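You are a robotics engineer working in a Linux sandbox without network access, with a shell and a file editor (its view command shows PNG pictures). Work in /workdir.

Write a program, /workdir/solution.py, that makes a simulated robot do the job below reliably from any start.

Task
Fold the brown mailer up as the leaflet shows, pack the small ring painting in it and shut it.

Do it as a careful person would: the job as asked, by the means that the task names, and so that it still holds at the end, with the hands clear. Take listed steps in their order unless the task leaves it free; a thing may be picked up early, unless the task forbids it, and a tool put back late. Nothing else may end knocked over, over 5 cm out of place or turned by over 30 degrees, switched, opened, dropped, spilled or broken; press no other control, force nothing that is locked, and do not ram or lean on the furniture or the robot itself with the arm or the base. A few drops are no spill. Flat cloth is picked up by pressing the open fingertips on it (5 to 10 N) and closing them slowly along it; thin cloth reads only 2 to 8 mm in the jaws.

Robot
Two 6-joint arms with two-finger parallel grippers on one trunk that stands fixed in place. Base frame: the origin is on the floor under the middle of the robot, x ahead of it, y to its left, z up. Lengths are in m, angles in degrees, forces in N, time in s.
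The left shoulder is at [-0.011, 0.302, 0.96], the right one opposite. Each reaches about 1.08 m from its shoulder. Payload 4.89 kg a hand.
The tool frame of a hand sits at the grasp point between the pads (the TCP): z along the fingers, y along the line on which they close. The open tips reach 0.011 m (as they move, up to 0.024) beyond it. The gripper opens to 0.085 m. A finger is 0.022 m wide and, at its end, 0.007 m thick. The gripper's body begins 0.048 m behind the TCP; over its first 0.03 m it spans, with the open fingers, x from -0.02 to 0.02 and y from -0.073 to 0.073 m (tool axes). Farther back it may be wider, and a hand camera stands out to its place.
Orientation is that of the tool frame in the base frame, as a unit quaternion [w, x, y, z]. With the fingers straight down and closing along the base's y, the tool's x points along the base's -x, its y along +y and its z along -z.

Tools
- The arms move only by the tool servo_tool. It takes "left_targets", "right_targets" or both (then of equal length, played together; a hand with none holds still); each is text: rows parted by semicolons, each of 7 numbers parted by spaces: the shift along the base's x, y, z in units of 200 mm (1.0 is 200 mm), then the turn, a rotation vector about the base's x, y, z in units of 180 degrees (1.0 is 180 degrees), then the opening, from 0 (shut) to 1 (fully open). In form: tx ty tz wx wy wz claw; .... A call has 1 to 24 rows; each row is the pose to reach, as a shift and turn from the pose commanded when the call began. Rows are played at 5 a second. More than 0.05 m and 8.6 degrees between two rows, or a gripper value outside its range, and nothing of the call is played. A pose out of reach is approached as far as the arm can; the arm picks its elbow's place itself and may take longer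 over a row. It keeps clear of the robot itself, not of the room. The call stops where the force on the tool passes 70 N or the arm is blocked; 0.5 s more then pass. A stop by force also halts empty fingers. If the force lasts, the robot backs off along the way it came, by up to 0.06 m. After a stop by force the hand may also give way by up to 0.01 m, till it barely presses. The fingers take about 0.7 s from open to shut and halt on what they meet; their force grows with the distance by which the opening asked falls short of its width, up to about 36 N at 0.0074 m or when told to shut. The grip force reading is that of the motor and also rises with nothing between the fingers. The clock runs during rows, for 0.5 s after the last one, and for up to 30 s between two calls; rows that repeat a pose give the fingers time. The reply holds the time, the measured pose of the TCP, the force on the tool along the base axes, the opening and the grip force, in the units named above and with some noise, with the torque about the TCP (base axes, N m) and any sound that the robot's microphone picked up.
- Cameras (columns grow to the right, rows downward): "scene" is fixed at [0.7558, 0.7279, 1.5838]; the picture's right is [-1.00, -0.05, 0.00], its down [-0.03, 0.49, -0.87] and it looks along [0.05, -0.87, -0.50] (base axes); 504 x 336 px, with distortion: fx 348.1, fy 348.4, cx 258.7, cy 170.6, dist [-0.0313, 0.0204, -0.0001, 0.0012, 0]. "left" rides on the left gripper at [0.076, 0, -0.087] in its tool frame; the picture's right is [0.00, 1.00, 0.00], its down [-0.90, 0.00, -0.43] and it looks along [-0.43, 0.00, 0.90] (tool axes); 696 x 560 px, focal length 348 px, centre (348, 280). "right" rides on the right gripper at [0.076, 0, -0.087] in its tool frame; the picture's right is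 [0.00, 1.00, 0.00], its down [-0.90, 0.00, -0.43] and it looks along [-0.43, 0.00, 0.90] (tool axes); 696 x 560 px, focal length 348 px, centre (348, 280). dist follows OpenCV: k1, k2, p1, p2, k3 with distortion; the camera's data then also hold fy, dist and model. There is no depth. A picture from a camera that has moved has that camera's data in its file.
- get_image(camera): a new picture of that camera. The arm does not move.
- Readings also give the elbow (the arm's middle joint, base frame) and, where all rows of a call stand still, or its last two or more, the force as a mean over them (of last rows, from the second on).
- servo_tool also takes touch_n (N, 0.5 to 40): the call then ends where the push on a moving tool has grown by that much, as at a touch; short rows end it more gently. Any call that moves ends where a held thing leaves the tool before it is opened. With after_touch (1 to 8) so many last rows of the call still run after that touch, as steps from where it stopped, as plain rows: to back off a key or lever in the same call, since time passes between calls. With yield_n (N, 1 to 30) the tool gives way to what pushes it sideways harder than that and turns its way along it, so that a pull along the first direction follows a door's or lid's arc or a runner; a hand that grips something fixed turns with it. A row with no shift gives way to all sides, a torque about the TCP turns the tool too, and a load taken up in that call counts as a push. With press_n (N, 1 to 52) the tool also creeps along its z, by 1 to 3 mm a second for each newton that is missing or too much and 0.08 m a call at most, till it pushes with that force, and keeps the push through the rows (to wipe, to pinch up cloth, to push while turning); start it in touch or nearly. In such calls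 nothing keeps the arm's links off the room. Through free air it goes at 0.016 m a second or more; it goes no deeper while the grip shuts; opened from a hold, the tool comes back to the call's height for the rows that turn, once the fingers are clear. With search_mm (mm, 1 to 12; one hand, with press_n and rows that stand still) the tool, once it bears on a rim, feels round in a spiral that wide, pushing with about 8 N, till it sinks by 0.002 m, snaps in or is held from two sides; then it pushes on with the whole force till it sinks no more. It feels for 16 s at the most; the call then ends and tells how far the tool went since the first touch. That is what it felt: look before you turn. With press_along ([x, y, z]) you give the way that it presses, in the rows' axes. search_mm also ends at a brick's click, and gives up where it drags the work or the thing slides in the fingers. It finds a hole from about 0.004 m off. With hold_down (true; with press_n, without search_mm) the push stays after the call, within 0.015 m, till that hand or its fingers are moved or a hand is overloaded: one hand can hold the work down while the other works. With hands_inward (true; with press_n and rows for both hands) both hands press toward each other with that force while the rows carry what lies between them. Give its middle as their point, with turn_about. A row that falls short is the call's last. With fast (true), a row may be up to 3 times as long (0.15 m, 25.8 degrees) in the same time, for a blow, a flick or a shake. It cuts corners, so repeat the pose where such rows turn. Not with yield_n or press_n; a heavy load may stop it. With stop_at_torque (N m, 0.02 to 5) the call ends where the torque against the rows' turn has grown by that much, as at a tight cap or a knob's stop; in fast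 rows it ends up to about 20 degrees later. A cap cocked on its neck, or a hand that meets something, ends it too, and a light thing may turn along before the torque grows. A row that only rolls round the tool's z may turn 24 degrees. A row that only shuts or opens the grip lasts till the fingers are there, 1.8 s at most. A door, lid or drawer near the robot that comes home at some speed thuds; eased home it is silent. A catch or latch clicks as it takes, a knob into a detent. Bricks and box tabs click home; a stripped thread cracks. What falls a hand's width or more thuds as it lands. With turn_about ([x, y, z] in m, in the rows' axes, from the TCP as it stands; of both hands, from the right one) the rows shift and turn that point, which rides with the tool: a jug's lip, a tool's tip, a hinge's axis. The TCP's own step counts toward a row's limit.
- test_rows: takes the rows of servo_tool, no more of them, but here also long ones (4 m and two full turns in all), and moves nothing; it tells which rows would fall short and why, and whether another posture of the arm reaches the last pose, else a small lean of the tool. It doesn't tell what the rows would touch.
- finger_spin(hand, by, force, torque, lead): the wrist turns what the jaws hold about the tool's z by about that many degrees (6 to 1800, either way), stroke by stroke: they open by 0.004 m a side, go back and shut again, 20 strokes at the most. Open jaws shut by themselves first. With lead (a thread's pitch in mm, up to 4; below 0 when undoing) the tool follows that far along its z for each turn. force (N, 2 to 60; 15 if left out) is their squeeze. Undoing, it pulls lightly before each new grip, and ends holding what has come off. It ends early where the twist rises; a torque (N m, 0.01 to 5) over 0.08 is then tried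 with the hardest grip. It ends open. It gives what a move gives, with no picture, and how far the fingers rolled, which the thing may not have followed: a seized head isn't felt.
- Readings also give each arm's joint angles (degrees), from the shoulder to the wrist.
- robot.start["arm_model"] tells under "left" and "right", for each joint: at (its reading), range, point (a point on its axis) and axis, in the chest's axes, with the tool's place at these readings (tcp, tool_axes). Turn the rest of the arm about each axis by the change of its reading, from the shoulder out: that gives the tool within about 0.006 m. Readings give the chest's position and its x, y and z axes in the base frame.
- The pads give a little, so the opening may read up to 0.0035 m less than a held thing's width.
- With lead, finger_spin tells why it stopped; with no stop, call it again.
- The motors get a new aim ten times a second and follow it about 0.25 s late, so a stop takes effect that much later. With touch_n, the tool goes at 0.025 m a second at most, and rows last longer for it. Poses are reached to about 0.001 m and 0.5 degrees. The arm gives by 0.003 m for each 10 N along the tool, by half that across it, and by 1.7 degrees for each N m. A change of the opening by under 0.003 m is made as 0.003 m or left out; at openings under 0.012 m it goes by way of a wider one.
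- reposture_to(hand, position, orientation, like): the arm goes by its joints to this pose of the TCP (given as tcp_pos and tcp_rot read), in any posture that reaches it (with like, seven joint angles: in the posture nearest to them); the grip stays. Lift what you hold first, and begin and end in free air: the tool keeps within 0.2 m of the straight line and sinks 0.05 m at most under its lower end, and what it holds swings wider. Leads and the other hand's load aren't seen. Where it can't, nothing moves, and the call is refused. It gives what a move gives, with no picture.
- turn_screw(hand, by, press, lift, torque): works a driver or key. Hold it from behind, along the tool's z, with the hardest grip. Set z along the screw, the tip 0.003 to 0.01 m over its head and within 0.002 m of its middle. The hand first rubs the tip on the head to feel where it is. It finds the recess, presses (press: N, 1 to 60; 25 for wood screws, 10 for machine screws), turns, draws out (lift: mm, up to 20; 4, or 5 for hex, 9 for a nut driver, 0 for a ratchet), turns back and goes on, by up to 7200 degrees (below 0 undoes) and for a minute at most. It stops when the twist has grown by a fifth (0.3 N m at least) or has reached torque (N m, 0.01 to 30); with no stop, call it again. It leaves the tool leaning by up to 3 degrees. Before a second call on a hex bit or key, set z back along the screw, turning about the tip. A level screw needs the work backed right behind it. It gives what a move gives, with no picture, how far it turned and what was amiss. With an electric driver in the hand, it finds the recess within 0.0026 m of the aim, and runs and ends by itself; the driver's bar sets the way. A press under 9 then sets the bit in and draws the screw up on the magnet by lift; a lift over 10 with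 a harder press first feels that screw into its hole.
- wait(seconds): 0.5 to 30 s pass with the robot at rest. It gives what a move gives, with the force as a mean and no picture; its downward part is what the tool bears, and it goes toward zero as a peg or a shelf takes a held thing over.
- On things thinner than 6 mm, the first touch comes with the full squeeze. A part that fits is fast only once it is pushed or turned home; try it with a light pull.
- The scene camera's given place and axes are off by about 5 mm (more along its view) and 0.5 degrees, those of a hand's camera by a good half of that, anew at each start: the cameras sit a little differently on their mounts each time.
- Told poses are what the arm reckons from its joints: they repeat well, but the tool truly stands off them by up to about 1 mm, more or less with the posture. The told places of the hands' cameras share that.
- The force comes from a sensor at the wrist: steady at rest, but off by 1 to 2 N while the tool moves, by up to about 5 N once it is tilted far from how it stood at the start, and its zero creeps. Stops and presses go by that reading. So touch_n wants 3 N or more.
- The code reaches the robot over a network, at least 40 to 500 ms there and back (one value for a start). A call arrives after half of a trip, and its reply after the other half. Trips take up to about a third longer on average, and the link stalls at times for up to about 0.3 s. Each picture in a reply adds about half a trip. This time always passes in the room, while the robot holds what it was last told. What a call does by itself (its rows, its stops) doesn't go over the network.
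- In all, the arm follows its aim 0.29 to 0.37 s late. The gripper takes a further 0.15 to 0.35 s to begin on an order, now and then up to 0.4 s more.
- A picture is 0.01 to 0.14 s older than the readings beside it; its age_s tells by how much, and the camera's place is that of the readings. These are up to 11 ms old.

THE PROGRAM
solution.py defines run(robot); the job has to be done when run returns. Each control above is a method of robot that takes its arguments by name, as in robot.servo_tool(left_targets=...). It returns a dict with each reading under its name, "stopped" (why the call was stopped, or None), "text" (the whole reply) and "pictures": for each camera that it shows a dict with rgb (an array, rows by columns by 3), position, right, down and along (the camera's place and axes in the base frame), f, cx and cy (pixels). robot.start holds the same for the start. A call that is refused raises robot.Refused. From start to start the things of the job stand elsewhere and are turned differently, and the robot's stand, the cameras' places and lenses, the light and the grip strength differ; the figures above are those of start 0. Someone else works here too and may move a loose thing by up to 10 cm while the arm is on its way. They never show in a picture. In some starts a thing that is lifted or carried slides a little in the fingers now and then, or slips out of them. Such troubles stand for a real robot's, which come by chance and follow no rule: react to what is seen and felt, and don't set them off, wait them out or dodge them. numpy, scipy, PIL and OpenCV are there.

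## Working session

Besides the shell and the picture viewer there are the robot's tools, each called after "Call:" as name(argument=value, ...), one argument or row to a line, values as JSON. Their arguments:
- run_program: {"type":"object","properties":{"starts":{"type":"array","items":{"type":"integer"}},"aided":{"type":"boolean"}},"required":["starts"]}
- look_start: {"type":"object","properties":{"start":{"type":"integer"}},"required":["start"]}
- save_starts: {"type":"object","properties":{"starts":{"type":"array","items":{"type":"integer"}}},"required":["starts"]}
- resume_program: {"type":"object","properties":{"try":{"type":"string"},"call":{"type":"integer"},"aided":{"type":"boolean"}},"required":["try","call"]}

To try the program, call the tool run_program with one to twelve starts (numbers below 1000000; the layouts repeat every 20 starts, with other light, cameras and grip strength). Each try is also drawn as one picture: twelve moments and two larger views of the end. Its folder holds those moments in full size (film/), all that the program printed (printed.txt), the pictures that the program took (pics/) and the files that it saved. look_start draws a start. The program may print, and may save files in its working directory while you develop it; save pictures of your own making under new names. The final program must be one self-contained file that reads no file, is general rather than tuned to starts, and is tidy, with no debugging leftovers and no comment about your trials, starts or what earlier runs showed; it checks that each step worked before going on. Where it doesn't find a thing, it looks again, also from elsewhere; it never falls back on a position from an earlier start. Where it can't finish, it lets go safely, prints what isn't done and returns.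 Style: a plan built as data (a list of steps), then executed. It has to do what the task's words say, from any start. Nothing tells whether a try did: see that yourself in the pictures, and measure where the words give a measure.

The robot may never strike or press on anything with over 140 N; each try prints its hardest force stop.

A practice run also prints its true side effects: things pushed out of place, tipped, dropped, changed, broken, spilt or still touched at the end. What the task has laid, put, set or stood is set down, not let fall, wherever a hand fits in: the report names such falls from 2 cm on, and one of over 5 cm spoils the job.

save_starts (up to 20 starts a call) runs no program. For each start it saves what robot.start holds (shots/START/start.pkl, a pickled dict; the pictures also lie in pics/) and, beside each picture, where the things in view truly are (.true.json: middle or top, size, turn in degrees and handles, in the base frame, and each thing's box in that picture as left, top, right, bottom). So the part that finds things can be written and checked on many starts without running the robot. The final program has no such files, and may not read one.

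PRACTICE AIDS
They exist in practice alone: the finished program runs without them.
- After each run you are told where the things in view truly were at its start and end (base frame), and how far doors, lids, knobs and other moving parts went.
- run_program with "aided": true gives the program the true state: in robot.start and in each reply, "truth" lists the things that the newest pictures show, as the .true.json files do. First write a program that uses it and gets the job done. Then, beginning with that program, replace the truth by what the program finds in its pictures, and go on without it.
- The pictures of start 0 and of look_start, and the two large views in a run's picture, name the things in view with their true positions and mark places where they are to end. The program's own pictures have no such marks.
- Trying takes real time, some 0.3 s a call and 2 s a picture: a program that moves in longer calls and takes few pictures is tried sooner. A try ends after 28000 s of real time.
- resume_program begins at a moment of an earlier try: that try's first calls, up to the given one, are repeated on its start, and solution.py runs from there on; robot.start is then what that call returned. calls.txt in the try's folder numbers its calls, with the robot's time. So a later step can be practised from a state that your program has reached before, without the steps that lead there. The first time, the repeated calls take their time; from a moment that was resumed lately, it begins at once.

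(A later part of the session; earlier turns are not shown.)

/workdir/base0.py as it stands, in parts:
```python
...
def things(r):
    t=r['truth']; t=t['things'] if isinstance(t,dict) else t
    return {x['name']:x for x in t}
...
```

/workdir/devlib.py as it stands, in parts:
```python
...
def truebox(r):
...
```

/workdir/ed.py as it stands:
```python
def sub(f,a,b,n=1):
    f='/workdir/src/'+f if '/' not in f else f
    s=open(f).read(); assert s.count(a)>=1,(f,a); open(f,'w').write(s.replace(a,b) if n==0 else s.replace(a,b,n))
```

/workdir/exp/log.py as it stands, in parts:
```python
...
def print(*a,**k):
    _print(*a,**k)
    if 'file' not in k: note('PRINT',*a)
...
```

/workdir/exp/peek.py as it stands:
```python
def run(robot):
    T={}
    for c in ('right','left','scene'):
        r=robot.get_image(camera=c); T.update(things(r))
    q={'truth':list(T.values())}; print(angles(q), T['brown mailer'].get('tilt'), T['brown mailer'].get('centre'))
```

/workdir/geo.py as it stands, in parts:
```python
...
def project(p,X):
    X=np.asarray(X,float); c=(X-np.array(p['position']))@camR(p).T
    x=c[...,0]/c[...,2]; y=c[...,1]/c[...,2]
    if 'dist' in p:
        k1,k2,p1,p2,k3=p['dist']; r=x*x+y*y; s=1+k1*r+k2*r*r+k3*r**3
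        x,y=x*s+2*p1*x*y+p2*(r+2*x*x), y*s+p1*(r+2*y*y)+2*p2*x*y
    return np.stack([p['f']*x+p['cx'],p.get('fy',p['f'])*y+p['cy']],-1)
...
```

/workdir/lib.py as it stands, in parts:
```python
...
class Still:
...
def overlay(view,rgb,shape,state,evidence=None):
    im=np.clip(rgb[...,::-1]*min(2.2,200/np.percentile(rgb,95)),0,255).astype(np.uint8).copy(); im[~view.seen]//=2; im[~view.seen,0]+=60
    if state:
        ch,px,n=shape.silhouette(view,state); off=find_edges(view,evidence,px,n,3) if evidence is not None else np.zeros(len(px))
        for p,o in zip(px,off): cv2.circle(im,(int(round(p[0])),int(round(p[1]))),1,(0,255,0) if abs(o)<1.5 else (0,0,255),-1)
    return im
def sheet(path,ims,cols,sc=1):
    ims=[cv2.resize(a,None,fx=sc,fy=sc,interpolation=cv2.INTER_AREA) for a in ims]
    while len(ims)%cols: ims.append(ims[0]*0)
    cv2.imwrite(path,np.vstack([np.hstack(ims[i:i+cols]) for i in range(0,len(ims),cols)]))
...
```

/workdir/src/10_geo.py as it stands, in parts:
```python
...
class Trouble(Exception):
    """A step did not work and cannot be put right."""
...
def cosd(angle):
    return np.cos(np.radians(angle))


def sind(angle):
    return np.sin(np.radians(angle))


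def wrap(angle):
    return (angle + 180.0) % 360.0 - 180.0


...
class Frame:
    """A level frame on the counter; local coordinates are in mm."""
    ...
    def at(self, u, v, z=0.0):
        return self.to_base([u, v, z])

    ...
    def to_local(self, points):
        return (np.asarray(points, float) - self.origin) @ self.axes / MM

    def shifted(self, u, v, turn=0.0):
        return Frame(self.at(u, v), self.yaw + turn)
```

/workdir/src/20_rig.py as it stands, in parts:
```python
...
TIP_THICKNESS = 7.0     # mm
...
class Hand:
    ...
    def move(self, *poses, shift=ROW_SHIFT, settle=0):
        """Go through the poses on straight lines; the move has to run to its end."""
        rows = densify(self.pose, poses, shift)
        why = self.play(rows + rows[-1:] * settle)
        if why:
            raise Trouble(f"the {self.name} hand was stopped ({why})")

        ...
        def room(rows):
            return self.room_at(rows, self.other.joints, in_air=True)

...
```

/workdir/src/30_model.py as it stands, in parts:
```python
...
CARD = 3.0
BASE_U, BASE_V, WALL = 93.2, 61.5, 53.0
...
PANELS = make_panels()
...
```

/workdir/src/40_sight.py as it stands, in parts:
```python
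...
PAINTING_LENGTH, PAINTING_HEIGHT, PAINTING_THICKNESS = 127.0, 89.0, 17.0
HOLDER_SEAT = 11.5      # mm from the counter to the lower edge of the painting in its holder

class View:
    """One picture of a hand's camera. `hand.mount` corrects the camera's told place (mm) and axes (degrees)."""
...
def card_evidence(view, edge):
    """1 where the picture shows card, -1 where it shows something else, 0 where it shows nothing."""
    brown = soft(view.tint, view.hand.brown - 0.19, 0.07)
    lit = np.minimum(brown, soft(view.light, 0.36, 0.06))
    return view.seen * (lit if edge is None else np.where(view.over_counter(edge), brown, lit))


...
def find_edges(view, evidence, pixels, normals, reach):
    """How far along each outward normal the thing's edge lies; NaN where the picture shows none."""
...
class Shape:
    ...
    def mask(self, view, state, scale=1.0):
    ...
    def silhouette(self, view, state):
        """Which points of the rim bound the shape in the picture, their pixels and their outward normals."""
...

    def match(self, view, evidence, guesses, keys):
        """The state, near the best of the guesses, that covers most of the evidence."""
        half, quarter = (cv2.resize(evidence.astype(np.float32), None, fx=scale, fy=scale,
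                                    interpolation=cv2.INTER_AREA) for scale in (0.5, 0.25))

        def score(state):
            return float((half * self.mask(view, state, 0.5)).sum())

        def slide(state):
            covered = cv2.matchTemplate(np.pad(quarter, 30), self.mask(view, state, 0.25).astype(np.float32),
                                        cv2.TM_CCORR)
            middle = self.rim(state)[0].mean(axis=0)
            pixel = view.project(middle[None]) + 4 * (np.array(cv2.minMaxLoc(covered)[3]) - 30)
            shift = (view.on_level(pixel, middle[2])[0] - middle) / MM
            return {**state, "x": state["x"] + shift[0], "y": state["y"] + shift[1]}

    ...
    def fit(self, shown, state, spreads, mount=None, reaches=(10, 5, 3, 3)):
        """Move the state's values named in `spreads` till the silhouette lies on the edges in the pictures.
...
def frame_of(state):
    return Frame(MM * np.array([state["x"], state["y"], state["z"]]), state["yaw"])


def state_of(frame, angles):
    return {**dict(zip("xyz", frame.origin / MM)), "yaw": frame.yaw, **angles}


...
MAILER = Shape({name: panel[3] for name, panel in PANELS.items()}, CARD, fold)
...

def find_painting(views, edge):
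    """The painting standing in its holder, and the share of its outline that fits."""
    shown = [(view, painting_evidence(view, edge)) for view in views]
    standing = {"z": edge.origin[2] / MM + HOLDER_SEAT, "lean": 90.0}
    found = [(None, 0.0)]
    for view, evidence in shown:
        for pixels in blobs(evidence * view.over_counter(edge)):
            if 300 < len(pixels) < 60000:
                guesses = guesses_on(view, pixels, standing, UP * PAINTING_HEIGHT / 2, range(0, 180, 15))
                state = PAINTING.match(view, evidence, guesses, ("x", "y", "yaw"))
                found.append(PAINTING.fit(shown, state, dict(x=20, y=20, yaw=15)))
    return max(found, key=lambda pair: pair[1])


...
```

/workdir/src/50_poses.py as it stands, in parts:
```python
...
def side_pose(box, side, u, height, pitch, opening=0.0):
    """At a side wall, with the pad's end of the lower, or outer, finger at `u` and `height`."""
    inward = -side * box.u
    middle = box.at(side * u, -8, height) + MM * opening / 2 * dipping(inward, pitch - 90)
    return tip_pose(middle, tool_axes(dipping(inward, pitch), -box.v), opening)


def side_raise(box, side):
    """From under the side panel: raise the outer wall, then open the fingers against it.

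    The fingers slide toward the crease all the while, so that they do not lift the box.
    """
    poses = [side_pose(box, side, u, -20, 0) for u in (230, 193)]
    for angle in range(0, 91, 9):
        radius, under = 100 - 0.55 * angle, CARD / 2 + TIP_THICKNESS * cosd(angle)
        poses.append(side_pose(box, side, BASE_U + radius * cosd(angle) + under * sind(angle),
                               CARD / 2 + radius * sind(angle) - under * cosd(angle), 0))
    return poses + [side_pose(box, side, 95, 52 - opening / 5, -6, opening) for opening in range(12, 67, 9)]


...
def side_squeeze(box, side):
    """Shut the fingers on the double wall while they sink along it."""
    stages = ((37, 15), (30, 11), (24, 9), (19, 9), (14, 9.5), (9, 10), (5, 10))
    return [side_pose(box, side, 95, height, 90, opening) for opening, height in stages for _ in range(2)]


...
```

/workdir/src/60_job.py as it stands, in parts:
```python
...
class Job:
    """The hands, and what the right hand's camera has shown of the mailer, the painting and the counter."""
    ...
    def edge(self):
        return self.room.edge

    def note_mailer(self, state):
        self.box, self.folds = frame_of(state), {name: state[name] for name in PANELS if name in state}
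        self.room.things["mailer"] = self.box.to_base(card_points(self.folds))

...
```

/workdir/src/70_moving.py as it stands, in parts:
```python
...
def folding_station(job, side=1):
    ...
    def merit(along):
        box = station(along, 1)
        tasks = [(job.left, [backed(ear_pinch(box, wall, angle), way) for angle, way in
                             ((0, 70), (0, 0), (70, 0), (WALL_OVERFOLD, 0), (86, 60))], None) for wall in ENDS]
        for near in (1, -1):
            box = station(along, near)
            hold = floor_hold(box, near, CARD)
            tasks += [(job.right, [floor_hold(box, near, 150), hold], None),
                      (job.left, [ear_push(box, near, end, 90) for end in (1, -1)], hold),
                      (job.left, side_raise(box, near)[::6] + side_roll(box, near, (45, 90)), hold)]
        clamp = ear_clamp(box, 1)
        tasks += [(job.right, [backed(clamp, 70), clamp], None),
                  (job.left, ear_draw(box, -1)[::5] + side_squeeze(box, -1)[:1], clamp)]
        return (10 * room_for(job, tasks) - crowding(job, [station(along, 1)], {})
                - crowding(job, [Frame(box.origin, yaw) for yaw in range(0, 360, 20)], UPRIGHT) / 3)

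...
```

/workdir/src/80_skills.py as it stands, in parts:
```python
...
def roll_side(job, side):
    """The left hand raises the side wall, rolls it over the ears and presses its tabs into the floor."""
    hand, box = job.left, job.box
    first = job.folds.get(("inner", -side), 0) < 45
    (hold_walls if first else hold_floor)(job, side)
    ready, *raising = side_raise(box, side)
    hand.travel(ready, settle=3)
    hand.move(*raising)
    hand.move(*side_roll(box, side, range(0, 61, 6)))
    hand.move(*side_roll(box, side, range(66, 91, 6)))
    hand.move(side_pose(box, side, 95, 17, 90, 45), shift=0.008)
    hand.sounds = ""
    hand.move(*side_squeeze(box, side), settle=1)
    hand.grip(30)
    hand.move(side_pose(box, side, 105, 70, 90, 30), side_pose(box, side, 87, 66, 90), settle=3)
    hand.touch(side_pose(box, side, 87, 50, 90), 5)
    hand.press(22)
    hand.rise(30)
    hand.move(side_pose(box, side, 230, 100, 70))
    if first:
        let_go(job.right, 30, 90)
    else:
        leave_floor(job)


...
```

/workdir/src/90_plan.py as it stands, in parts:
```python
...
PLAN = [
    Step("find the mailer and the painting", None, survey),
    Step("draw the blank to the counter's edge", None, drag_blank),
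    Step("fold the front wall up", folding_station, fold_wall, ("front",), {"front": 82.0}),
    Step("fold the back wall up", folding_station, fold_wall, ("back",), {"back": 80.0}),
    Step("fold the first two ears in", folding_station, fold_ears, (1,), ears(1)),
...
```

```bash
cd /workdir && cp -r src bak/src_085 && cat > e_.py <<'EOF'
from ed import sub
sub('src/50_poses.py','''def side_raise(box, side):
    """From under the side panel: raise the outer wall, then open the fingers against it.

    The fingers slide toward the crease all the while, so that they do not lift the box.
    """
    poses = [side_pose(box, side, u, -20, 0) for u in (230, 193)]
    for angle in range(0, 91, 9):
        radius, under = 100 - 0.55 * angle, CARD / 2 + TIP_THICKNESS * cosd(angle)
        poses.append(side_pose(box, side, BASE_U + radius * cosd(angle) + under * sind(angle),
                               CARD / 2 + radius * sind(angle) - under * cosd(angle), 0))
    return poses + [side_pose(box, side, 95, 52 - opening / 5, -6, opening) for opening in range(12, 67, 9)]
''','''def side_raise(box, side, lever=100):
    """From under the side panel, `lever` mm from its crease: raise the outer wall, then open the fingers against it.

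    The fingers slide toward the crease all the while, so that they do not lift the box. They open
    slowly, or the lower one would ride over the wall's upper edge.
    """
    poses = [side_pose(box, side, u, -20, 0) for u in (230, BASE_U + lever)]
    for angle in range(0, 91, 9):
        radius, under = np.interp(angle, (0, 90), (lever, 45)), CARD / 2 + TIP_THICKNESS * cosd(angle)
        poses.append(side_pose(box, side, BASE_U + radius * cosd(angle) + under * sind(angle),
                               CARD / 2 + radius * sind(angle) - under * cosd(angle), 0))
    return poses + [side_pose(box, side, 95, 45 - opening / 10, -6, opening)
                    for opening in range(12, 67, 9) for _ in range(2)]
''')
sub('src/80_skills.py','''    ready, *raising = side_raise(box, side)
''','''    ready, *raising = side_raise(box, side, 100 if job.folds.get(("outer", side), 0) < 15 else 50)
''')
sub('src/80_skills.py','''    hand.move(*side_squeeze(box, side), settle=1)
''','''    hand.move(*side_squeeze(box, side), settle=1)
    if hand.width > 16:
        raise Trouble("the inner wall did not go down into the box")
''')
sub('src/70_moving.py','side_raise(box, near)[::6]','side_raise(box, near)[::8]')
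EOF
./py e_.py; grep -h "heard" runs/085_start*/log.txt runs/084_start10/log.txt | sed -E 's/ +[0-9]+ t[0-9]+ //; s/\[.*\]//' | sort | uniq -c | sort -rn | head; cat > vt.py <<'EOF'
from lib import *
import sys
def load(run):
    "job stand-ins for the logged pictures of a run"
    S=pickle.load(open(sorted(glob.glob(f'runs/{run}/step*.pkl'))[0],'rb')); k=int(run.split('start')[1])
    out=[]; es=[pickle.load(open(f,'rb'))|{'n':int(f[-7:-4])} for f in sorted(glob.glob(f'runs/{run}/p[0-9]*.pkl'))]
    for i,e in enumerate(es):
        r=Still(k); r.start={**r.start,**S['model']}; job=Job(r); job.left.reply,job.right.reply=e['L'],e['R']
        st=e['state']; F=lambda x: Frame(*x[1:]) if x else None
        job.room.edge=F(st['edge']); job.right.brown=e['brown']; hand=getattr(job,e['hand']); hand.mount=e['mount']
        if st['box']: job.note_mailer(state_of(F(st['box']),st['folds']))
        job.painting=st['painting']
        last=i+1==len(es) or es[i+1]['step']!=e['step']
        e.update(job=job,H=hand,last=last,run=run); out.append(e)
    return out
NAMES={'front':'front wall','back':'back wall','lid':'lid','flap':'tuck flap'}
for _s,_n in ((1,'right'),(-1,'left')):
    for _a,_b in (('front ear','front ear'),('back ear','back ear'),('outer','outer wall'),('top','wall top'),('inner','inner wall'),('wing','lid wing')): NAMES[_a,_s]=_n+' '+_b
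def truefolds(r):
    T=things(r); return {k:T['brown mailer '+n]['now'] for k,n in NAMES.items() if 'brown mailer '+n in T}
def short(k): return k if isinstance(k,str) else {'front ear':'fe','back ear':'be'}.get(k[0],k[0])+'+-'[k[1]<0]
EOF
cat > t.py <<'EOF'
from vt import *
es=load('085_start8'); ims=[]
for e in es:
    if e['tag']=='look':
        job=e['job']; v=View(e['pic'],e['H']); b=truebox(e); st=state_of(Frame([*b.origin[:2],job.edge.origin[2]],b.yaw),{**job.folds,**truefolds(e)})
        im=overlay(v,e['pic']['rgb'],MAILER,st,card_evidence(v,job.edge))[:440,70:630]; cv2.putText(im,'%d s%d'%(e['n'],e['step'][0]),(5,25),0,0.9,(255,255,0),2); ims.append(im)
print(len(ims)); sheet('v/p.png',ims[2:],4,0.72)
EOF
./py t.py
```

```text
     12 l roll_side/touch  heard:click, click stopped in row 1 (left: 
17
```

View /workdir/v/p.png

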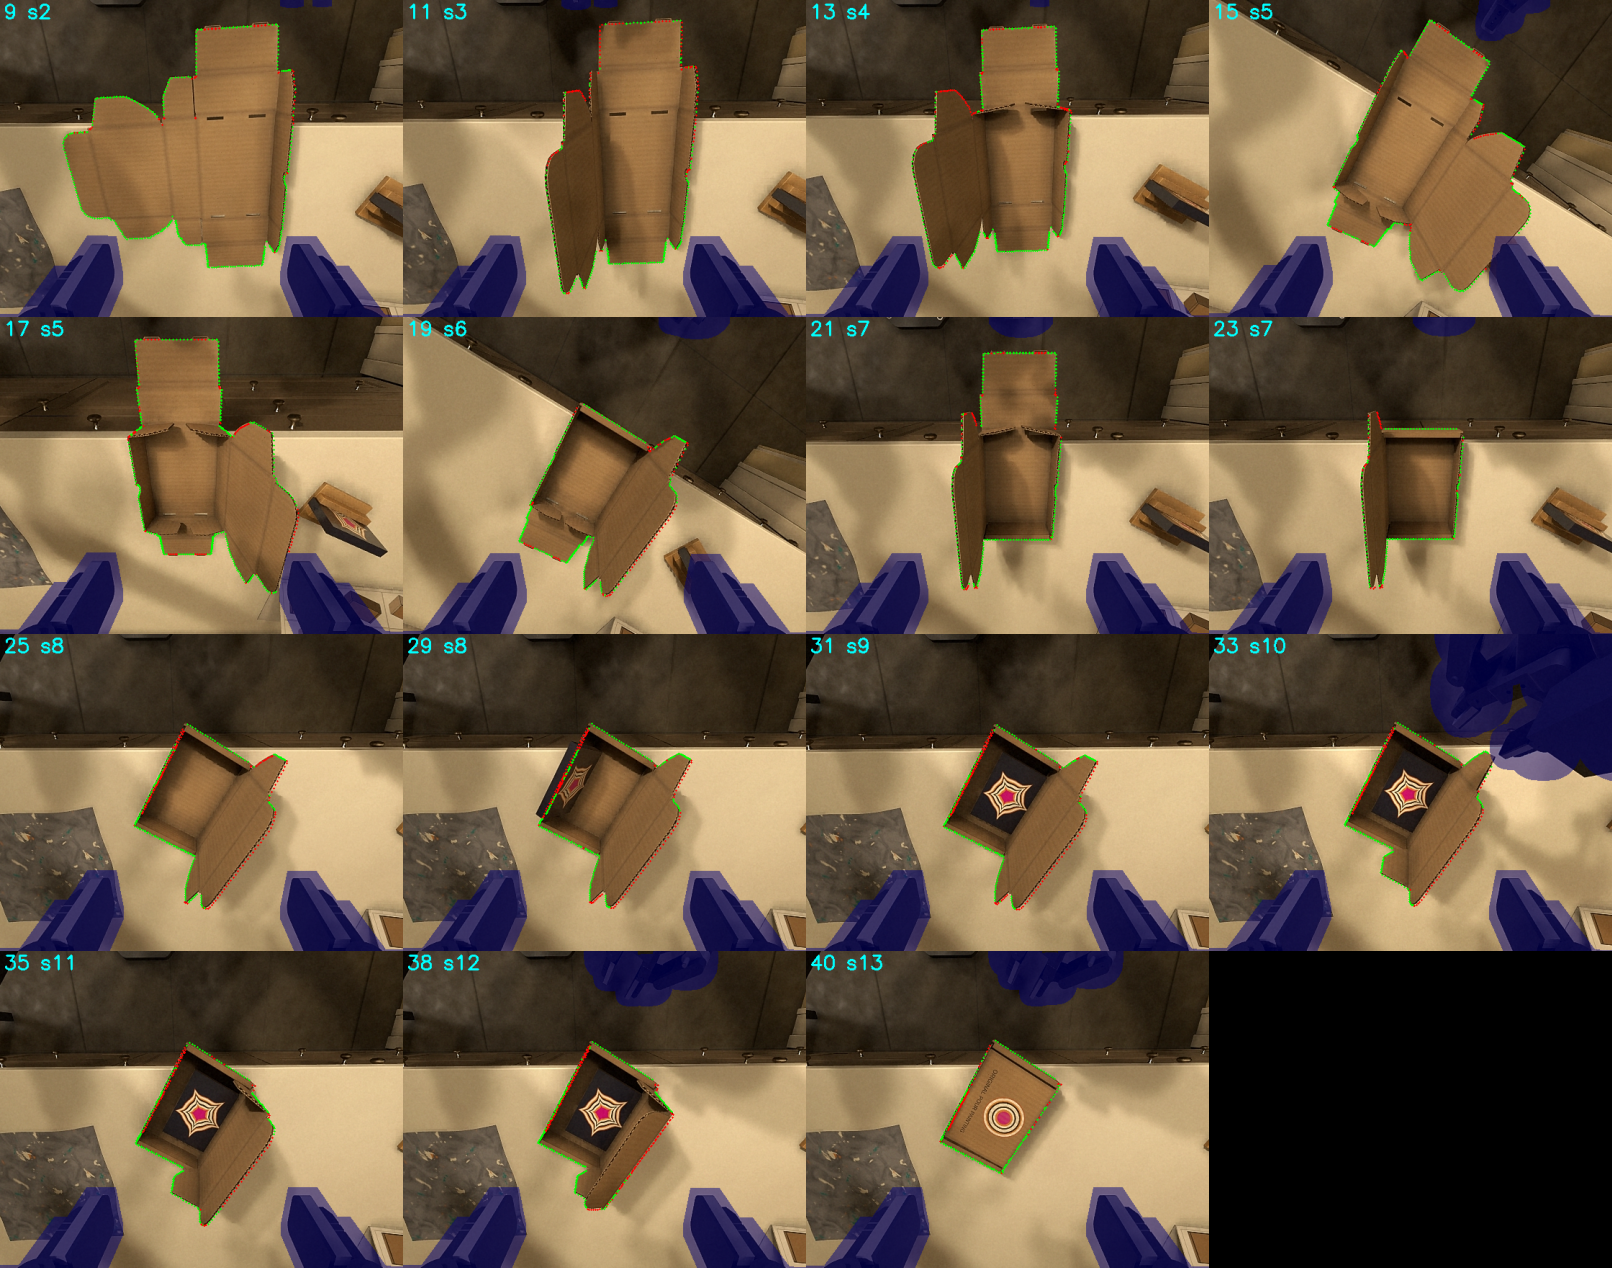

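```bash
cd /workdir && cat > e_.py <<'EOF'
from ed import sub
sub('src/40_sight.py','''    def match(self, view, evidence, guesses, keys):
        """The state, near the best of the guesses, that covers most of the evidence."""
        half, quarter = (cv2.resize(evidence.astype(np.float32), None, fx=scale, fy=scale,
                                    interpolation=cv2.INTER_AREA) for scale in (0.5, 0.25))

        def score(state):
            return float((half * self.mask(view, state, 0.5)).sum())
''','''    def match(self, view, evidence, guesses, keys, likely=None):
        """The state, near the best of the guesses, that covers most of the evidence.

        The angles in `likely` keep their values unless the picture speaks against them.
        """
        half, quarter = (cv2.resize(evidence.astype(np.float32), None, fx=scale, fy=scale,
                                    interpolation=cv2.INTER_AREA) for scale in (0.5, 0.25))

        def score(state):
            doubt = sum(np.sqrt(abs(state.get(name, 0) - angle)) for name, angle in (likely or {}).items())
            return float((half * self.mask(view, state, 0.5)).sum()) - 2.5 * doubt
''')
sub('src/40_sight.py','''def find_painting(views, edge):''','''def find_mailer(view, edge, last, hoped, locked, turns=(0,)):
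    """The mailer, and the share of its outline that fits.

    It is sought near its `last` state, with and without the folds `hoped` for. `locked` folds hardly give.
    """
    evidence = card_evidence(view, edge)
    last = {**dict.fromkeys(hoped, 0.0), **last, **locked}
    likely = {name: angle for name, angle in {**last, **hoped}.items() if name in PANELS and name not in locked}
    guesses = [{**last, **folds, "yaw": last["yaw"] + turn} for folds in ({}, hoped) for turn in turns]
    state = MAILER.match(view, evidence, guesses, ("x", "y", "yaw", *likely), likely)
    spreads = {"x": 10, "y": 10, "yaw": 5, "lid": 1.5, **dict.fromkeys(likely, 5), **dict.fromkeys(locked, 1)}
    state, share = MAILER.fit([(view, evidence)], {"lid": 0.0, **state}, spreads, reaches=(8, 4, 3, 3))
    return {name: value for name, value in state.items() if name in last}, share


def find_painting(views, edge):''')
EOF
./py e_.py; cat > vm.py <<'EOF'
from vt import *
def ctx(e):
    i=e['step'][0]; hoped=PLAN[i].folds if e['last'] else {}
    locked={}
    for s in PLAN[:i]:
        if s.action in (roll_side,): locked|=s.folds
    return hoped,locked
def one(e,hoped=None,jit=(0,0,0)):
    job=e['job']; v=View(e['pic'],e['H']); h,locked=ctx(e); hoped=h if hoped is None else hoped
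    last=state_of(job.box.shifted(*jit),{k:a for k,a in job.folds.items() if abs(a)>15 and not (k in h and e['step'][0] not in (6,7,13))}); t=time.time()
    st,share=find_mailer(v,job.edge,last,hoped,locked); t=time.time()-t
    b=truebox(e); d=b.to_local(frame_of(st).origin); tf=truefolds(e)
    return st,share,d[:2],wrap(st['yaw']-b.yaw),tf,t,v,hoped
if __name__=='__main__':
  for run in sys.argv[1:]:
    for e in load(run):
        if e['tag']=='look' and 'brown mailer' in things(e):
            st,share,d,dy,tf,t,v,hoped=one(e)
            bad=' '.join('%s %.0f/%s'%(short(k),a,'%.0f'%tf[k] if k in tf else '?') for k,a in st.items() if k in PANELS and (abs(a-tf[k])>(3 if k in ('front','back','lid') else 9) if k in tf else abs(a-hoped.get(k,a))>9))
            print(run[-7:],e['n'],'s%d'%e['step'][0],'%.2f'%share,d.round(1),'%.1f'%dy,'%.1fs'%t,bad,flush=True)
EOF
./py vm.py 085_start8 > /tmp/a.txt & ./py vm.py 085_start0 >/tmp/b.txt; wait; cat /tmp/a.txt /tmp/b.txt
```

```text
_start8 5 s1 0.92 [0.8 1.4] -0.0 0.5s 
_start8 7 s2 0.95 [1.1 0.9] 0.0 0.5s 
_start8 9 s2 0.94 [1.  0.7] -0.0 0.5s 
_start8 11 s3 0.81 [1.  0.8] 0.3 0.5s 
_start8 13 s4 0.81 [1.3 0.6] 0.2 0.6s 
_start8 15 s5 0.90 [-0.8 -0.9] 0.1 0.6s 
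_start8 17 s5 0.91 [-0.9 -0.8] 0.1 0.5s 
_start8 19 s6 0.91 [-1.5 -0.8] 0.0 0.6s 
_start8 21 s7 0.91 [1.  1.2] -0.1 0.3s 
_start8 23 s7 0.90 [1.  0.8] -0.2 0.3s 
_start8 25 s8 0.89 [-0.4 -3.1] 0.3 0.2s 
_start8 29 s8 0.73 [-0.3  1.6] 0.1 0.2s 
_start8 31 s9 0.89 [-0.3 -2.7] 0.1 0.2s 
_start8 33 s10 0.89 [-0.1 -3. ] 0.1 0.3s 
_start8 35 s11 0.89 [-0.1 -2.7] 0.8 0.3s 
_start8 38 s12 0.90 [-0.4 -1.9] 0.3 0.3s 
_start8 40 s13 0.91 [-0.2 -2.7] 0.0 0.3s lid 86/91
_start0 5 s1 0.81 [ 0.3 -0.1] 0.3 0.5s 
_start0 7 s2 0.91 [0.5 0. ] -0.1 0.5s 
_start0 9 s2 0.93 [ 0.3 -0.3] 0.1 0.5s 
_start0 11 s3 0.78 [ 0.  -0.5] 0.0 0.5s 
_start0 13 s4 0.81 [ 0.  -0.3] -0.2 0.7s 
_start0 15 s5 0.85 [ 0.2 -0.1] 0.1 0.5s 
_start0 17 s5 0.82 [-0.3  0. ] 0.1 0.6s 
_start0 19 s6 0.85 [-0.   0.6] 0.2 0.5s 
_start0 21 s7 0.82 [0.2 0.1] -0.2 0.2s 
_start0 23 s7 0.88 [-0.  -0.5] 0.1 0.3s 
_start0 25 s8 0.91 [ 0.  -0.9] 0.0 0.2s 
_start0 29 s8 0.85 [-0.4  6. ] 0.0 0.2s back 94/89
_start0 31 s9 0.91 [-0.6 -0.8] 0.1 0.2s 
_start0 33 s10 0.87 [-0.7 -1.1] 0.4 0.3s 
_start0 35 s11 0.90 [ 0.  -1.1] 0.4 0.3s 
_start0 38 s12 0.91 [-0.5 -0.5] 0.4 0.3s 
_start0 40 s13 0.89 [-1.  -2.6] 0.1 0.3s lid 87/91 front 92/89
```

```bash
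cd /workdir && cat > t.py <<'EOF'
from vm import *
ims=[]
for run,n in (('085_start8',25),('085_start0',29)):
    e=[e for e in load(run) if e['n']==n][0]; job=e['job']
    st,share,d,dy,tf,t,v,hoped=one(e); ev=card_evidence(v,job.edge)
    c=v.project(frame_of(st).at(0,20,60)[None])[0].astype(int); sl=(slice(max(0,c[1]-150),max(0,c[1]-150)+300),slice(c[0]-130,c[0]+130))
    im=cv2.resize(np.clip(e['pic']['rgb'][...,::-1]*1.3,0,255).astype(np.uint8)[sl],None,fx=3,fy=3,interpolation=cv2.INTER_CUBIC)
    ch,px,nn=MAILER.silhouette(v,st); off=find_edges(v,ev,px,nn,3)
    for p,o,m in zip(px,off,nn):
        q=(p-[sl[1].start,sl[0].start]+0.5)*3-0.5; cv2.circle(im,tuple(q.round().astype(int)),1,(0,255,0),-1)
        if np.isfinite(o): cv2.circle(im,tuple((q+3*o*m).round().astype(int)),1,(255,0,255),-1)
    ims.append(im); print({short(k):round(float(a),1) for k,a in st.items()},v.told_place-frame_of(st).origin,e['mount'])
sheet('v/p.png',ims,2)
EOF
./py t.py
```

```text
{'x': 608.7, 'y': -300.4, 'z': 911.1, 'yaw': 285.2, 'front': 92.2, 'back': 87.5, 'fe+': 90.0, 'be+': 90.0, 'outer+': 89.5, 'top+': 89.9, 'inner+': 90.0, 'fe-': 90.0, 'be-': 90.0, 'outer-': 89.4, 'top-': 90.0, 'inner-': 90.0} [-0.0741  0.1027  0.4632] [-1.1903 -2.3013  1.6476 -0.3133 -0.2157 -0.0221]
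{'x': 589.2, 'y': -325.0, 'z': 910.5, 'yaw': -74.9, 'front': 91.5, 'back': 93.9, 'fe+': 90.0, 'be+': 90.0, 'outer+': 88.6, 'top+': 89.9, 'inner+': 90.0, 'fe-': 90.0, 'be-': 90.0, 'outer-': 87.2, 'top-': 90.0, 'inner-': 90.0} [-0.0826  0.0993  0.4638] [-1.5308  1.5055  1.837  -0.057   0.017  -0.2225]
```

View /workdir/v/p.png

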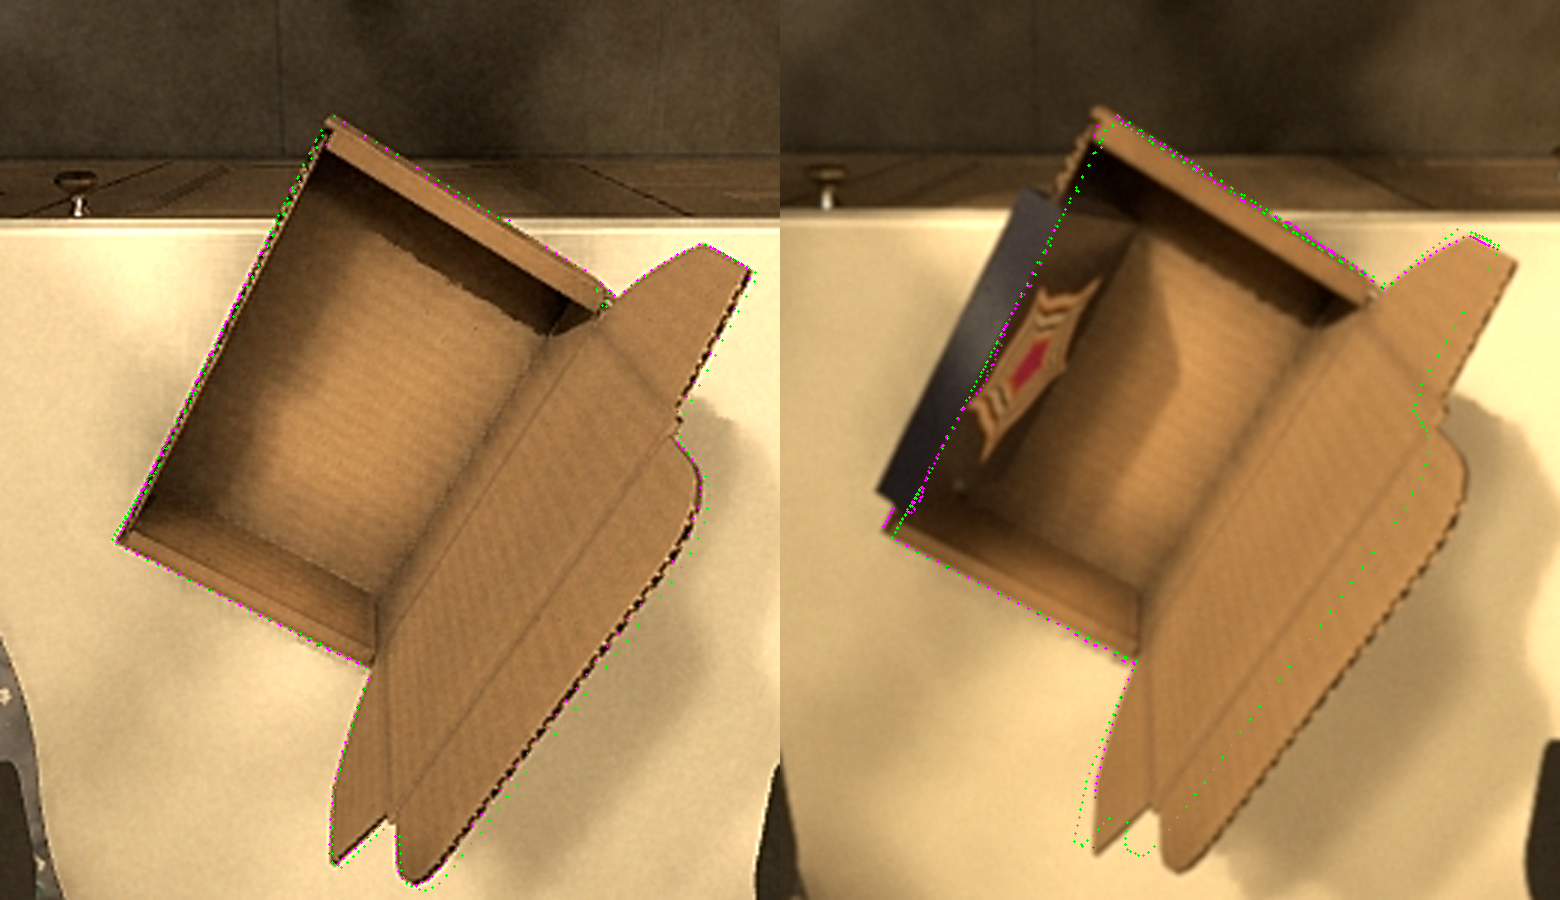

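```bash
cd /workdir && cat > e_.py <<'EOF'
from ed import sub
sub('src/40_sight.py','''`locked` folds hardly give.''','''`locked` folds do not give.''')
sub('src/40_sight.py','''**dict.fromkeys(likely, 5), **dict.fromkeys(locked, 1)}''','''**dict.fromkeys(likely, 5)}''')
EOF
./py e_.py; sed -i 's/print(run\[-7:\],e/print(run[9:],e/' vm.py; cat > vs.py <<'EOF'
from vm import *
res={}
for run in sys.argv[1:]:
    row=[]
    for e in load(run):
        if e['tag']=='look' and 'brown mailer' in things(e):
            st,share,d,dy,tf,t,v,hoped=one(e)
            bad=' '.join('%s %.0f/%s'%(short(k),a,'%.0f'%tf[k] if k in tf else '?') for k,a in st.items() if k in PANELS and (abs(a-tf[k])>(3 if k in ('front','back','lid') else 9) if k in tf else abs(a-hoped.get(k,a))>9))
            row.append('%d:%.0f%%(%.1f,%.1f)%s'%(e['step'][0],100*share,*d,(' y%.1f'%dy if abs(dy)>0.55 else '')+(' ['+bad+']' if bad else '')))
    print(run,' '.join(row),flush=True)
EOF
./py vs.py 085_start8 085_start13 085_start11 084_start10 > /tmp/a.txt & ./py vs.py 085_start0 085_start4 085_start12 081_start10 >/tmp/b.txt; wait; cat /tmp/a.txt /tmp/b.txt
```

```text
085_start8 1:92%(0.8,1.4) 2:95%(1.1,0.9) 2:94%(1.0,0.7) 3:81%(1.0,0.8) 4:81%(1.3,0.6) 5:90%(-0.8,-0.9) 5:91%(-0.9,-0.8) 6:91%(-1.5,-0.8) 7:88%(0.7,1.0) 7:91%(0.8,0.8) 8:71%(-0.3,-1.4) 8:70%(-0.1,0.7) 9:76%(0.1,-2.4) 10:77%(-0.0,-1.3) 11:81%(0.0,-2.9) y1.3 12:85%(-0.2,-2.9) y0.7 13:92%(0.3,-2.0) [lid 86/91]
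085_start13 1:84%(-0.6,-0.4) 2:90%(-0.8,0.2) 2:83%(-0.8,0.6) [front -43/82] 3:84%(-1.2,0.4) 4:80%(-1.2,0.2) 5:82%(1.1,0.0) 5:87%(0.9,-0.1) 6:85%(1.4,-0.3) [outer- 105/90 inner- 103/87] 7:83%(-1.1,0.6) 7:85%(-1.1,-0.3) 8:67%(2.1,0.2) 8:69%(1.8,0.4)
085_start11 1:93%(1.9,0.5) 2:94%(1.4,1.6) 2:91%(1.6,1.1) 3:82%(1.1,1.6) 4:81%(1.3,1.4) 5:88%(-1.3,-1.5) 5:89%(-1.3,-1.7) 6:93%(-1.0,-1.5) 7:85%(1.0,1.5) 7:90%(0.7,0.9) 8:90%(-0.0,-0.9) 8:70%(0.2,-1.5)
084_start10 6:94%(-0.3,1.0) 7:85%(0.6,-0.9) 7:91%(0.4,-1.3) 8:92%(-0.6,1.3) 8:66%(-0.2,2.0) 9:92%(-0.5,1.0) 10:93%(-0.7,1.3) 11:66%(-0.8,1.8) 12:93%(-0.9,1.9) 13:83%(-0.3,0.1)
085_start0 1:81%(0.3,-0.1) 2:91%(0.5,0.0) 2:93%(0.3,-0.3) 3:78%(0.0,-0.5) 4:81%(0.0,-0.3) 5:85%(0.2,-0.1) 5:82%(-0.3,0.0) 6:85%(-0.0,0.6) 7:72%(-0.0,-0.6) 7:89%(-0.3,-0.5) 8:72%(0.8,0.5) 8:63%(0.4,5.2) 9:77%(0.2,0.2) 10:72%(0.3,0.4) 11:82%(0.8,-1.5) y0.9 12:87%(0.4,-1.0) y0.7 13:75%(0.6,-1.6)
085_start4 1:93%(0.8,-0.8) 2:93%(0.5,0.3) 2:95%(0.4,0.3) 2:93%(-0.0,0.2) 2:95%(-0.5,0.4) 2:92%(-0.4,0.9) 3:75%(-0.6,0.3) 4:81%(-1.0,0.3) 5:85%(0.7,-0.2) 5:86%(0.6,-0.6) 6:95%(-0.3,-0.6) 7:63%(-0.6,1.2) 7:91%(-0.9,0.1) 8:72%(1.3,-0.4) 8:74%(1.0,1.5) 9:73%(1.3,-0.5) 10:84%(1.4,-1.2) y0.9 11:83%(1.3,-2.3) y1.1 12:86%(1.5,-2.4) 13:84%(1.3,-3.2)
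085_start12 1:92%(1.0,0.8) 2:94%(-0.6,1.4) 2:91%(-1.3,1.0) 2:92%(-1.2,1.3) 3:81%(-1.5,0.8) 4:79%(-1.4,0.8) 5:84%(1.2,-0.8) 5:82%(1.0,-1.0) 6:24%(22.0,-8.8) y2.9 [front 94/82 back 74/80] 6:71%(1.7,-1.4) 6:83%(1.6,-1.0) [outer- 92/30 top- 88/49 inner- 88/12]
081_start10 2:93%(1.0,-0.9) 2:92%(0.7,-1.0) 3:84%(0.5,-1.1) 4:84%(1.1,-1.0) 5:90%(-0.7,0.8) 5:88%(-0.7,1.0) 6:84%(-0.3,0.6) [outer- -55/52 top- -14/31 inner- -16/68]
```

```bash
cd /workdir && cat > zoom.py <<'EOF'
from vm import *
def zoom(e,st,v,ev,shape=MAILER,half=(120,110),k=3):
    c=v.project(frame_of(st).at(0,10,40)[None])[0].astype(int); y0=max(0,c[1]-half[0]); x0=max(0,c[0]-half[1]); sl=(slice(y0,y0+2*half[0]),slice(x0,x0+2*half[1]))
    rgb=e['pic']['rgb']; im=cv2.resize(np.clip(rgb[...,::-1]*min(2.2,230/np.percentile(rgb,95)),0,255).astype(np.uint8)[sl],None,fx=k,fy=k,interpolation=cv2.INTER_CUBIC)
    ch,px,nn=shape.silhouette(v,st); off=find_edges(v,ev,px,nn,4)
    for p,o,m in zip(px,off,nn):
        q=(p-[x0,y0]+0.5)*k-0.5; cv2.circle(im,tuple(q.round().astype(int)),1,(0,255,0),-1)
        if np.isfinite(o): cv2.circle(im,tuple((q+k*o*m).round().astype(int)),1,(255,0,255),-1)
    return im
if __name__=='__main__':
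  ims=[]
  for a in sys.argv[1:]:
    run,n=a.split(':'); e=[e for e in load(run) if e['n']==int(n)][0]; job=e['job']; v=View(e['pic'],e['H']); b=truebox(e)
    st=state_of(Frame([*b.origin[:2],job.edge.origin[2]],b.yaw),{**job.folds,**truefolds(e)}); print({short(k):round(float(a),1) for k,a in st.items()})
    ims.append(zoom(e,st,v,card_evidence(v,job.edge)))
  sheet('v/p.png',ims,2)
EOF
./py zoom.py 085_start8:35 085_start4:44
```

```text
{'x': 614.0, 'y': -299.3, 'z': 911.1, 'yaw': -75.8, 'front': 90.0, 'back': 89.8, 'lid': -0.1, 'flap': 0.3, 'fe+': 89.5, 'be+': 89.5, 'outer+': 89.5, 'top+': 93.2, 'inner+': 86.0, 'wing+': 80.7, 'fe-': 89.5, 'be-': 89.5, 'outer-': 89.5, 'top-': 93.8, 'inner-': 85.4, 'wing-': 82.2}
{'x': 555.1, 'y': -358.9, 'z': 911.3, 'yaw': -76.1, 'front': 89.8, 'back': 89.4, 'lid': 0.6, 'flap': 53.5, 'fe+': 89.5, 'be+': 89.5, 'outer+': 89.5, 'top+': 91.6, 'inner+': 87.6, 'wing+': 81.9, 'fe-': 89.5, 'be-': 89.5, 'outer-': 89.5, 'top-': 93.1, 'inner-': 86.1, 'wing-': 85.4}
```

View /workdir/v/p.png

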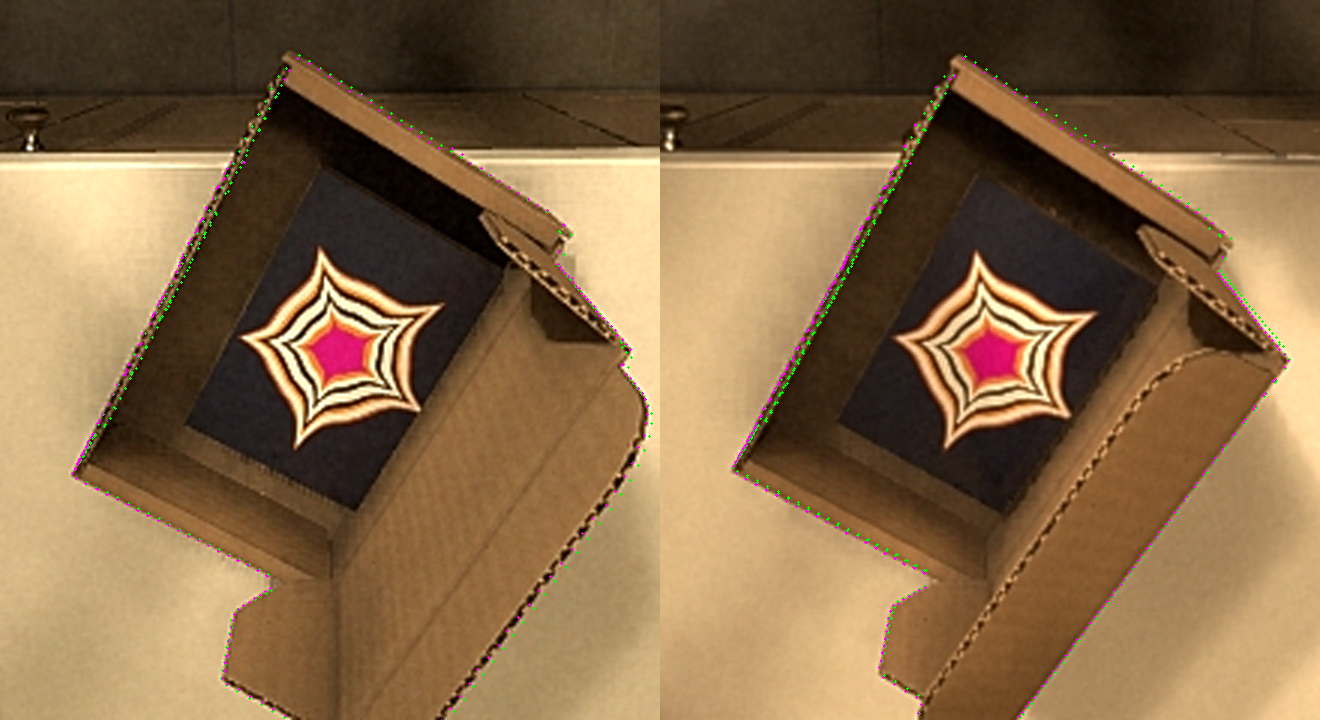

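```bash
cd /workdir && cat > e_.py <<'EOF'
from ed import sub
sub('src/40_sight.py','''            doubt = sum(np.sqrt(abs(state.get(name, 0) - angle)) for name, angle in (likely or {}).items())
            return float((half * self.mask(view, state, 0.5)).sum()) - 2.5 * doubt
''','''            doubt = sum(np.sqrt(abs(state[name] - angle)) + max(0, -state[name])
                        for name, angle in (likely or {}).items())
            return float((half * self.mask(view, state, 0.5)).sum()) - DOUBT * doubt
''')
sub('src/40_sight.py','''HOLDER_SEAT = 11.5 ''','''DOUBT = 6.0
HOLDER_SEAT = 11.5 ''')
sub('src/40_sight.py','''    guesses = [{**last, **folds, "yaw": last["yaw"] + turn} for folds in ({}, hoped) for turn in turns]
''','''    guesses = [{**last, "yaw": last["yaw"] + turn,
                **{name: last[name] + part * (angle - last[name]) for name, angle in hoped.items()}}
               for part in ((0, 0.35, 0.7, 1) if hoped else (0,)) for turn in turns]
''')
sub('src/40_sight.py','''    spreads = {"x": 10, "y": 10, "yaw": 5, "lid": 1.5, **dict.fromkeys(likely, 5)}
    state, share = MAILER.fit([(view, evidence)], {"lid": 0.0, **state}, spreads, reaches=(8, 4, 3, 3))
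''','''    slack = {name: 1.5 for name in ("lid", "flap", ("wing", 1), ("wing", -1))}
    spreads = {"x": 10, "y": 10, "yaw": 5, **slack, **dict.fromkeys(likely, 4)}
    state, share = MAILER.fit([(view, evidence)], {**dict.fromkeys(slack, 0.0), **state}, spreads, reaches=(8, 4, 3, 3))
''')
EOF
./py e_.py; cat > vn.py <<'EOF'
from vm import *
for run in sys.argv[1:]:
    es=[e for e in load(run) if e['tag']=='look' and 'brown mailer' in things(e)]; row=[]
    for a,e in zip(es,es[1:]):
        h=PLAN[e['step'][0]].folds
        if e['last'] and h:
            job=a['job']; v=View(a['pic'],a['H']); locked=ctx(e)[1]; b=truebox(a)
            last=state_of(Frame([*b.origin[:2],job.edge.origin[2]],b.yaw),{k:x for k,x in {**job.folds,**truefolds(a)}.items() if abs(x)>15})
            st,share=find_mailer(v,job.edge,last,h,locked)
            row.append('%d:%.0f%% '%(e['step'][0],100*share)+','.join('%.0f'%st[k] for k in h if k not in last))
    print(run,' | '.join(row),flush=True)
EOF
(./py vs.py 085_start8 085_start13 085_start11 084_start10; ./py vn.py 085_start8 085_start13) > /tmp/a.txt & (./py vs.py 085_start0 085_start4 085_start12 081_start10; ./py vn.py 085_start0 085_start4) >/tmp/b.txt; wait; cat /tmp/a.txt /tmp/b.txt
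```

```text
085_start8 1:92%(0.8,1.4) 2:94%(1.1,0.9) 2:94%(1.0,0.7) 3:82%(0.9,0.8) 4:82%(1.3,0.6) 5:91%(-0.8,-0.9) 5:92%(-0.8,-0.8) 6:92%(-1.1,-0.8) 7:88%(0.7,0.5) 7:92%(0.7,0.7) 8:82%(-0.3,-1.5) 8:70%(-0.1,0.9) 9:84%(0.1,-3.1) 10:82%(0.1,-2.2) 11:87%(0.1,-2.1) y1.0 12:86%(-0.2,-2.9) y0.7 13:80%(0.3,-3.1)
085_start13 1:84%(-0.6,-0.4) 2:90%(-0.8,0.2) 2:91%(-0.9,0.6) 3:84%(-1.2,0.3) 4:79%(-1.2,0.2) 5:83%(1.2,0.0) 5:88%(0.9,-0.0) 6:93%(1.7,-0.1) 7:84%(-1.1,0.3) 7:86%(-1.1,-0.5) 8:72%(2.1,-0.3) 8:81%(1.9,-1.6)
085_start11 1:93%(1.9,0.5) 2:93%(1.4,1.6) 2:92%(1.5,1.2) 3:79%(1.2,1.5) 4:80%(1.3,1.4) 5:87%(-1.3,-1.4) 5:88%(-1.3,-1.7) 6:94%(-1.0,-1.3) 7:85%(1.0,1.2) 7:91%(0.7,0.7) 8:88%(-0.0,-1.1) 8:81%(0.2,-1.4)
084_start10 6:94%(-0.3,1.0) 7:89%(0.6,-1.2) 7:92%(0.4,-1.5) 8:92%(-0.5,1.2) 8:65%(-0.2,2.2) 9:92%(-0.6,0.9) 10:93%(-0.7,1.3) 11:92%(-0.9,1.8) 12:94%(-0.9,2.0) 13:83%(-0.3,0.1)
085_start8 2:94% -1 | 3:94% -0 | 4:74% 1,80 | 5:85% 80,2 | 6:94% -1,6,1 | 7:88% -3,3,11 | 10:84% -1 | 11:84% -3 | 12:83% 2 | 13:79% -1
085_start13 2:91% 1 | 3:91% 0 | 4:77% 0,80 | 5:78% 80,1 | 6:88% 4,1,-3 | 7:85% 5,0,-3
085_start0 1:81%(0.3,-0.1) 2:91%(0.5,0.0) 2:93%(0.3,-0.3) 3:79%(0.0,-0.5) 4:82%(-0.1,-0.3) 5:84%(0.2,-0.0) 5:82%(-0.2,0.0) 6:85%(-0.0,0.5) 7:77%(0.0,-0.8) 7:89%(-0.3,-0.8) 8:77%(0.8,0.2) 8:69%(0.4,5.4) 9:83%(0.3,-0.6) 10:81%(0.3,0.5) 11:84%(0.8,-1.8) y0.7 12:87%(0.4,-1.0) y0.7 13:75%(0.6,-1.6)
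085_start4 1:93%(0.8,-0.8) 2:93%(0.5,0.3) 2:95%(0.4,0.3) 2:93%(0.0,0.2) 2:94%(-0.5,0.4) 2:92%(-0.4,0.9) 3:75%(-0.6,0.2) 4:81%(-1.0,0.3) 5:85%(0.7,-0.2) 5:86%(0.6,-0.6) 6:96%(0.4,-1.0) 7:72%(-0.5,-0.4) 7:91%(-1.0,-0.1) 8:74%(1.3,-0.9) 8:71%(1.0,1.7) 9:84%(1.4,-2.2) 10:86%(1.5,-2.0) y0.8 11:85%(1.4,-1.8) y1.0 12:86%(1.5,-2.4) 13:87%(1.3,-3.0)
085_start12 1:92%(1.0,0.8) 2:94%(-0.6,1.4) 2:91%(-1.3,1.0) 2:92%(-1.2,1.3) 3:81%(-1.5,0.8) 4:79%(-1.4,0.8) 5:84%(1.2,-0.8) 5:83%(1.0,-1.0) 6:25%(22.1,-8.6) y2.7 [front 94/82 back 75/80] 6:70%(1.7,-1.3) 6:83%(1.6,-0.9) [outer- 92/30 top- 88/49 inner- 88/12]
081_start10 2:93%(1.0,-0.9) 2:93%(0.7,-1.1) 3:83%(0.5,-1.1) 4:85%(1.1,-1.0) 5:89%(-0.7,0.9) 5:88%(-0.7,1.0) 6:89%(0.0,-0.2) [top- 91/31 inner- 92/68 be- 92/80]
085_start0 2:91% 1 | 3:93% 0 | 4:72% 0,80 | 5:80% 80,1 | 6:86% -0,-1,7 | 7:78% 1,13,-2 | 10:85% -1 | 11:85% -4 | 12:86% 1 | 13:82% -1
085_start4 2:95% 1 | 3:91% 0 | 4:70% 0,80 | 5:83% 80,1 | 6:87% 2,0,-0 | 7:74% 2,4,-0 | 10:84% -1 | 11:89% -4 | 12:84% 3 | 13:87% -1
```

```bash
cd /workdir && cat > t.py <<'EOF'
from zoom import *
ims=[]
for run,n in (('085_start12',24),('085_start12',21),('081_start10',19)):
    es=load(run); e=[e for e in es if e['tag']=='look' and e['n']>=n][0]; e['last']=True; job=e['job']
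    st,share,d,dy,tf,t,v,hoped=one(e); ev=card_evidence(v,job.edge); print(e['n'],share,d,{short(k):round(float(a)) for k,a in st.items()})
    a=zoom(e,st,v,ev,half=(150,110),k=2); ims.append(a)
    c=v.project(frame_of(st).at(0,10,40)[None])[0].astype(int); y0=max(0,c[1]-150); x0=max(0,c[0]-110)
    ims.append(cv2.cvtColor(cv2.resize((ev[y0:y0+300,x0:x0+220]*127+127).astype(np.uint8),None,fx=2,fy=2),cv2.COLOR_GRAY2BGR))
sheet('v/p.png',ims,6,0.6)
EOF
./py t.py
```

```text
24 0.832258064516129 [ 1.562  -0.9476] {'outer-': 92, 'top-': 88, 'inner-': 88, 'fe-': 90, 'be-': 90, 'front': 83, 'back': 80, 'x': 676, 'y': -241, 'z': 911, 'yaw': -45, 'fe+': 82, 'be+': 82}
21 0.8403908794788274 [ 1.7318 -1.147 ] {'outer-': 92, 'top-': 92, 'inner-': 92, 'fe-': 89, 'be-': 88, 'front': 83, 'back': 80, 'x': 676, 'y': -241, 'z': 911, 'yaw': -45, 'fe+': 82, 'be+': 81}
19 0.877030162412993 [-0.6801  1.0012] {'fe-': 80, 'be-': 80, 'x': 688, 'y': -297, 'z': 910, 'yaw': -45, 'front': 78, 'back': 73, 'fe+': 81, 'be+': 82}
```

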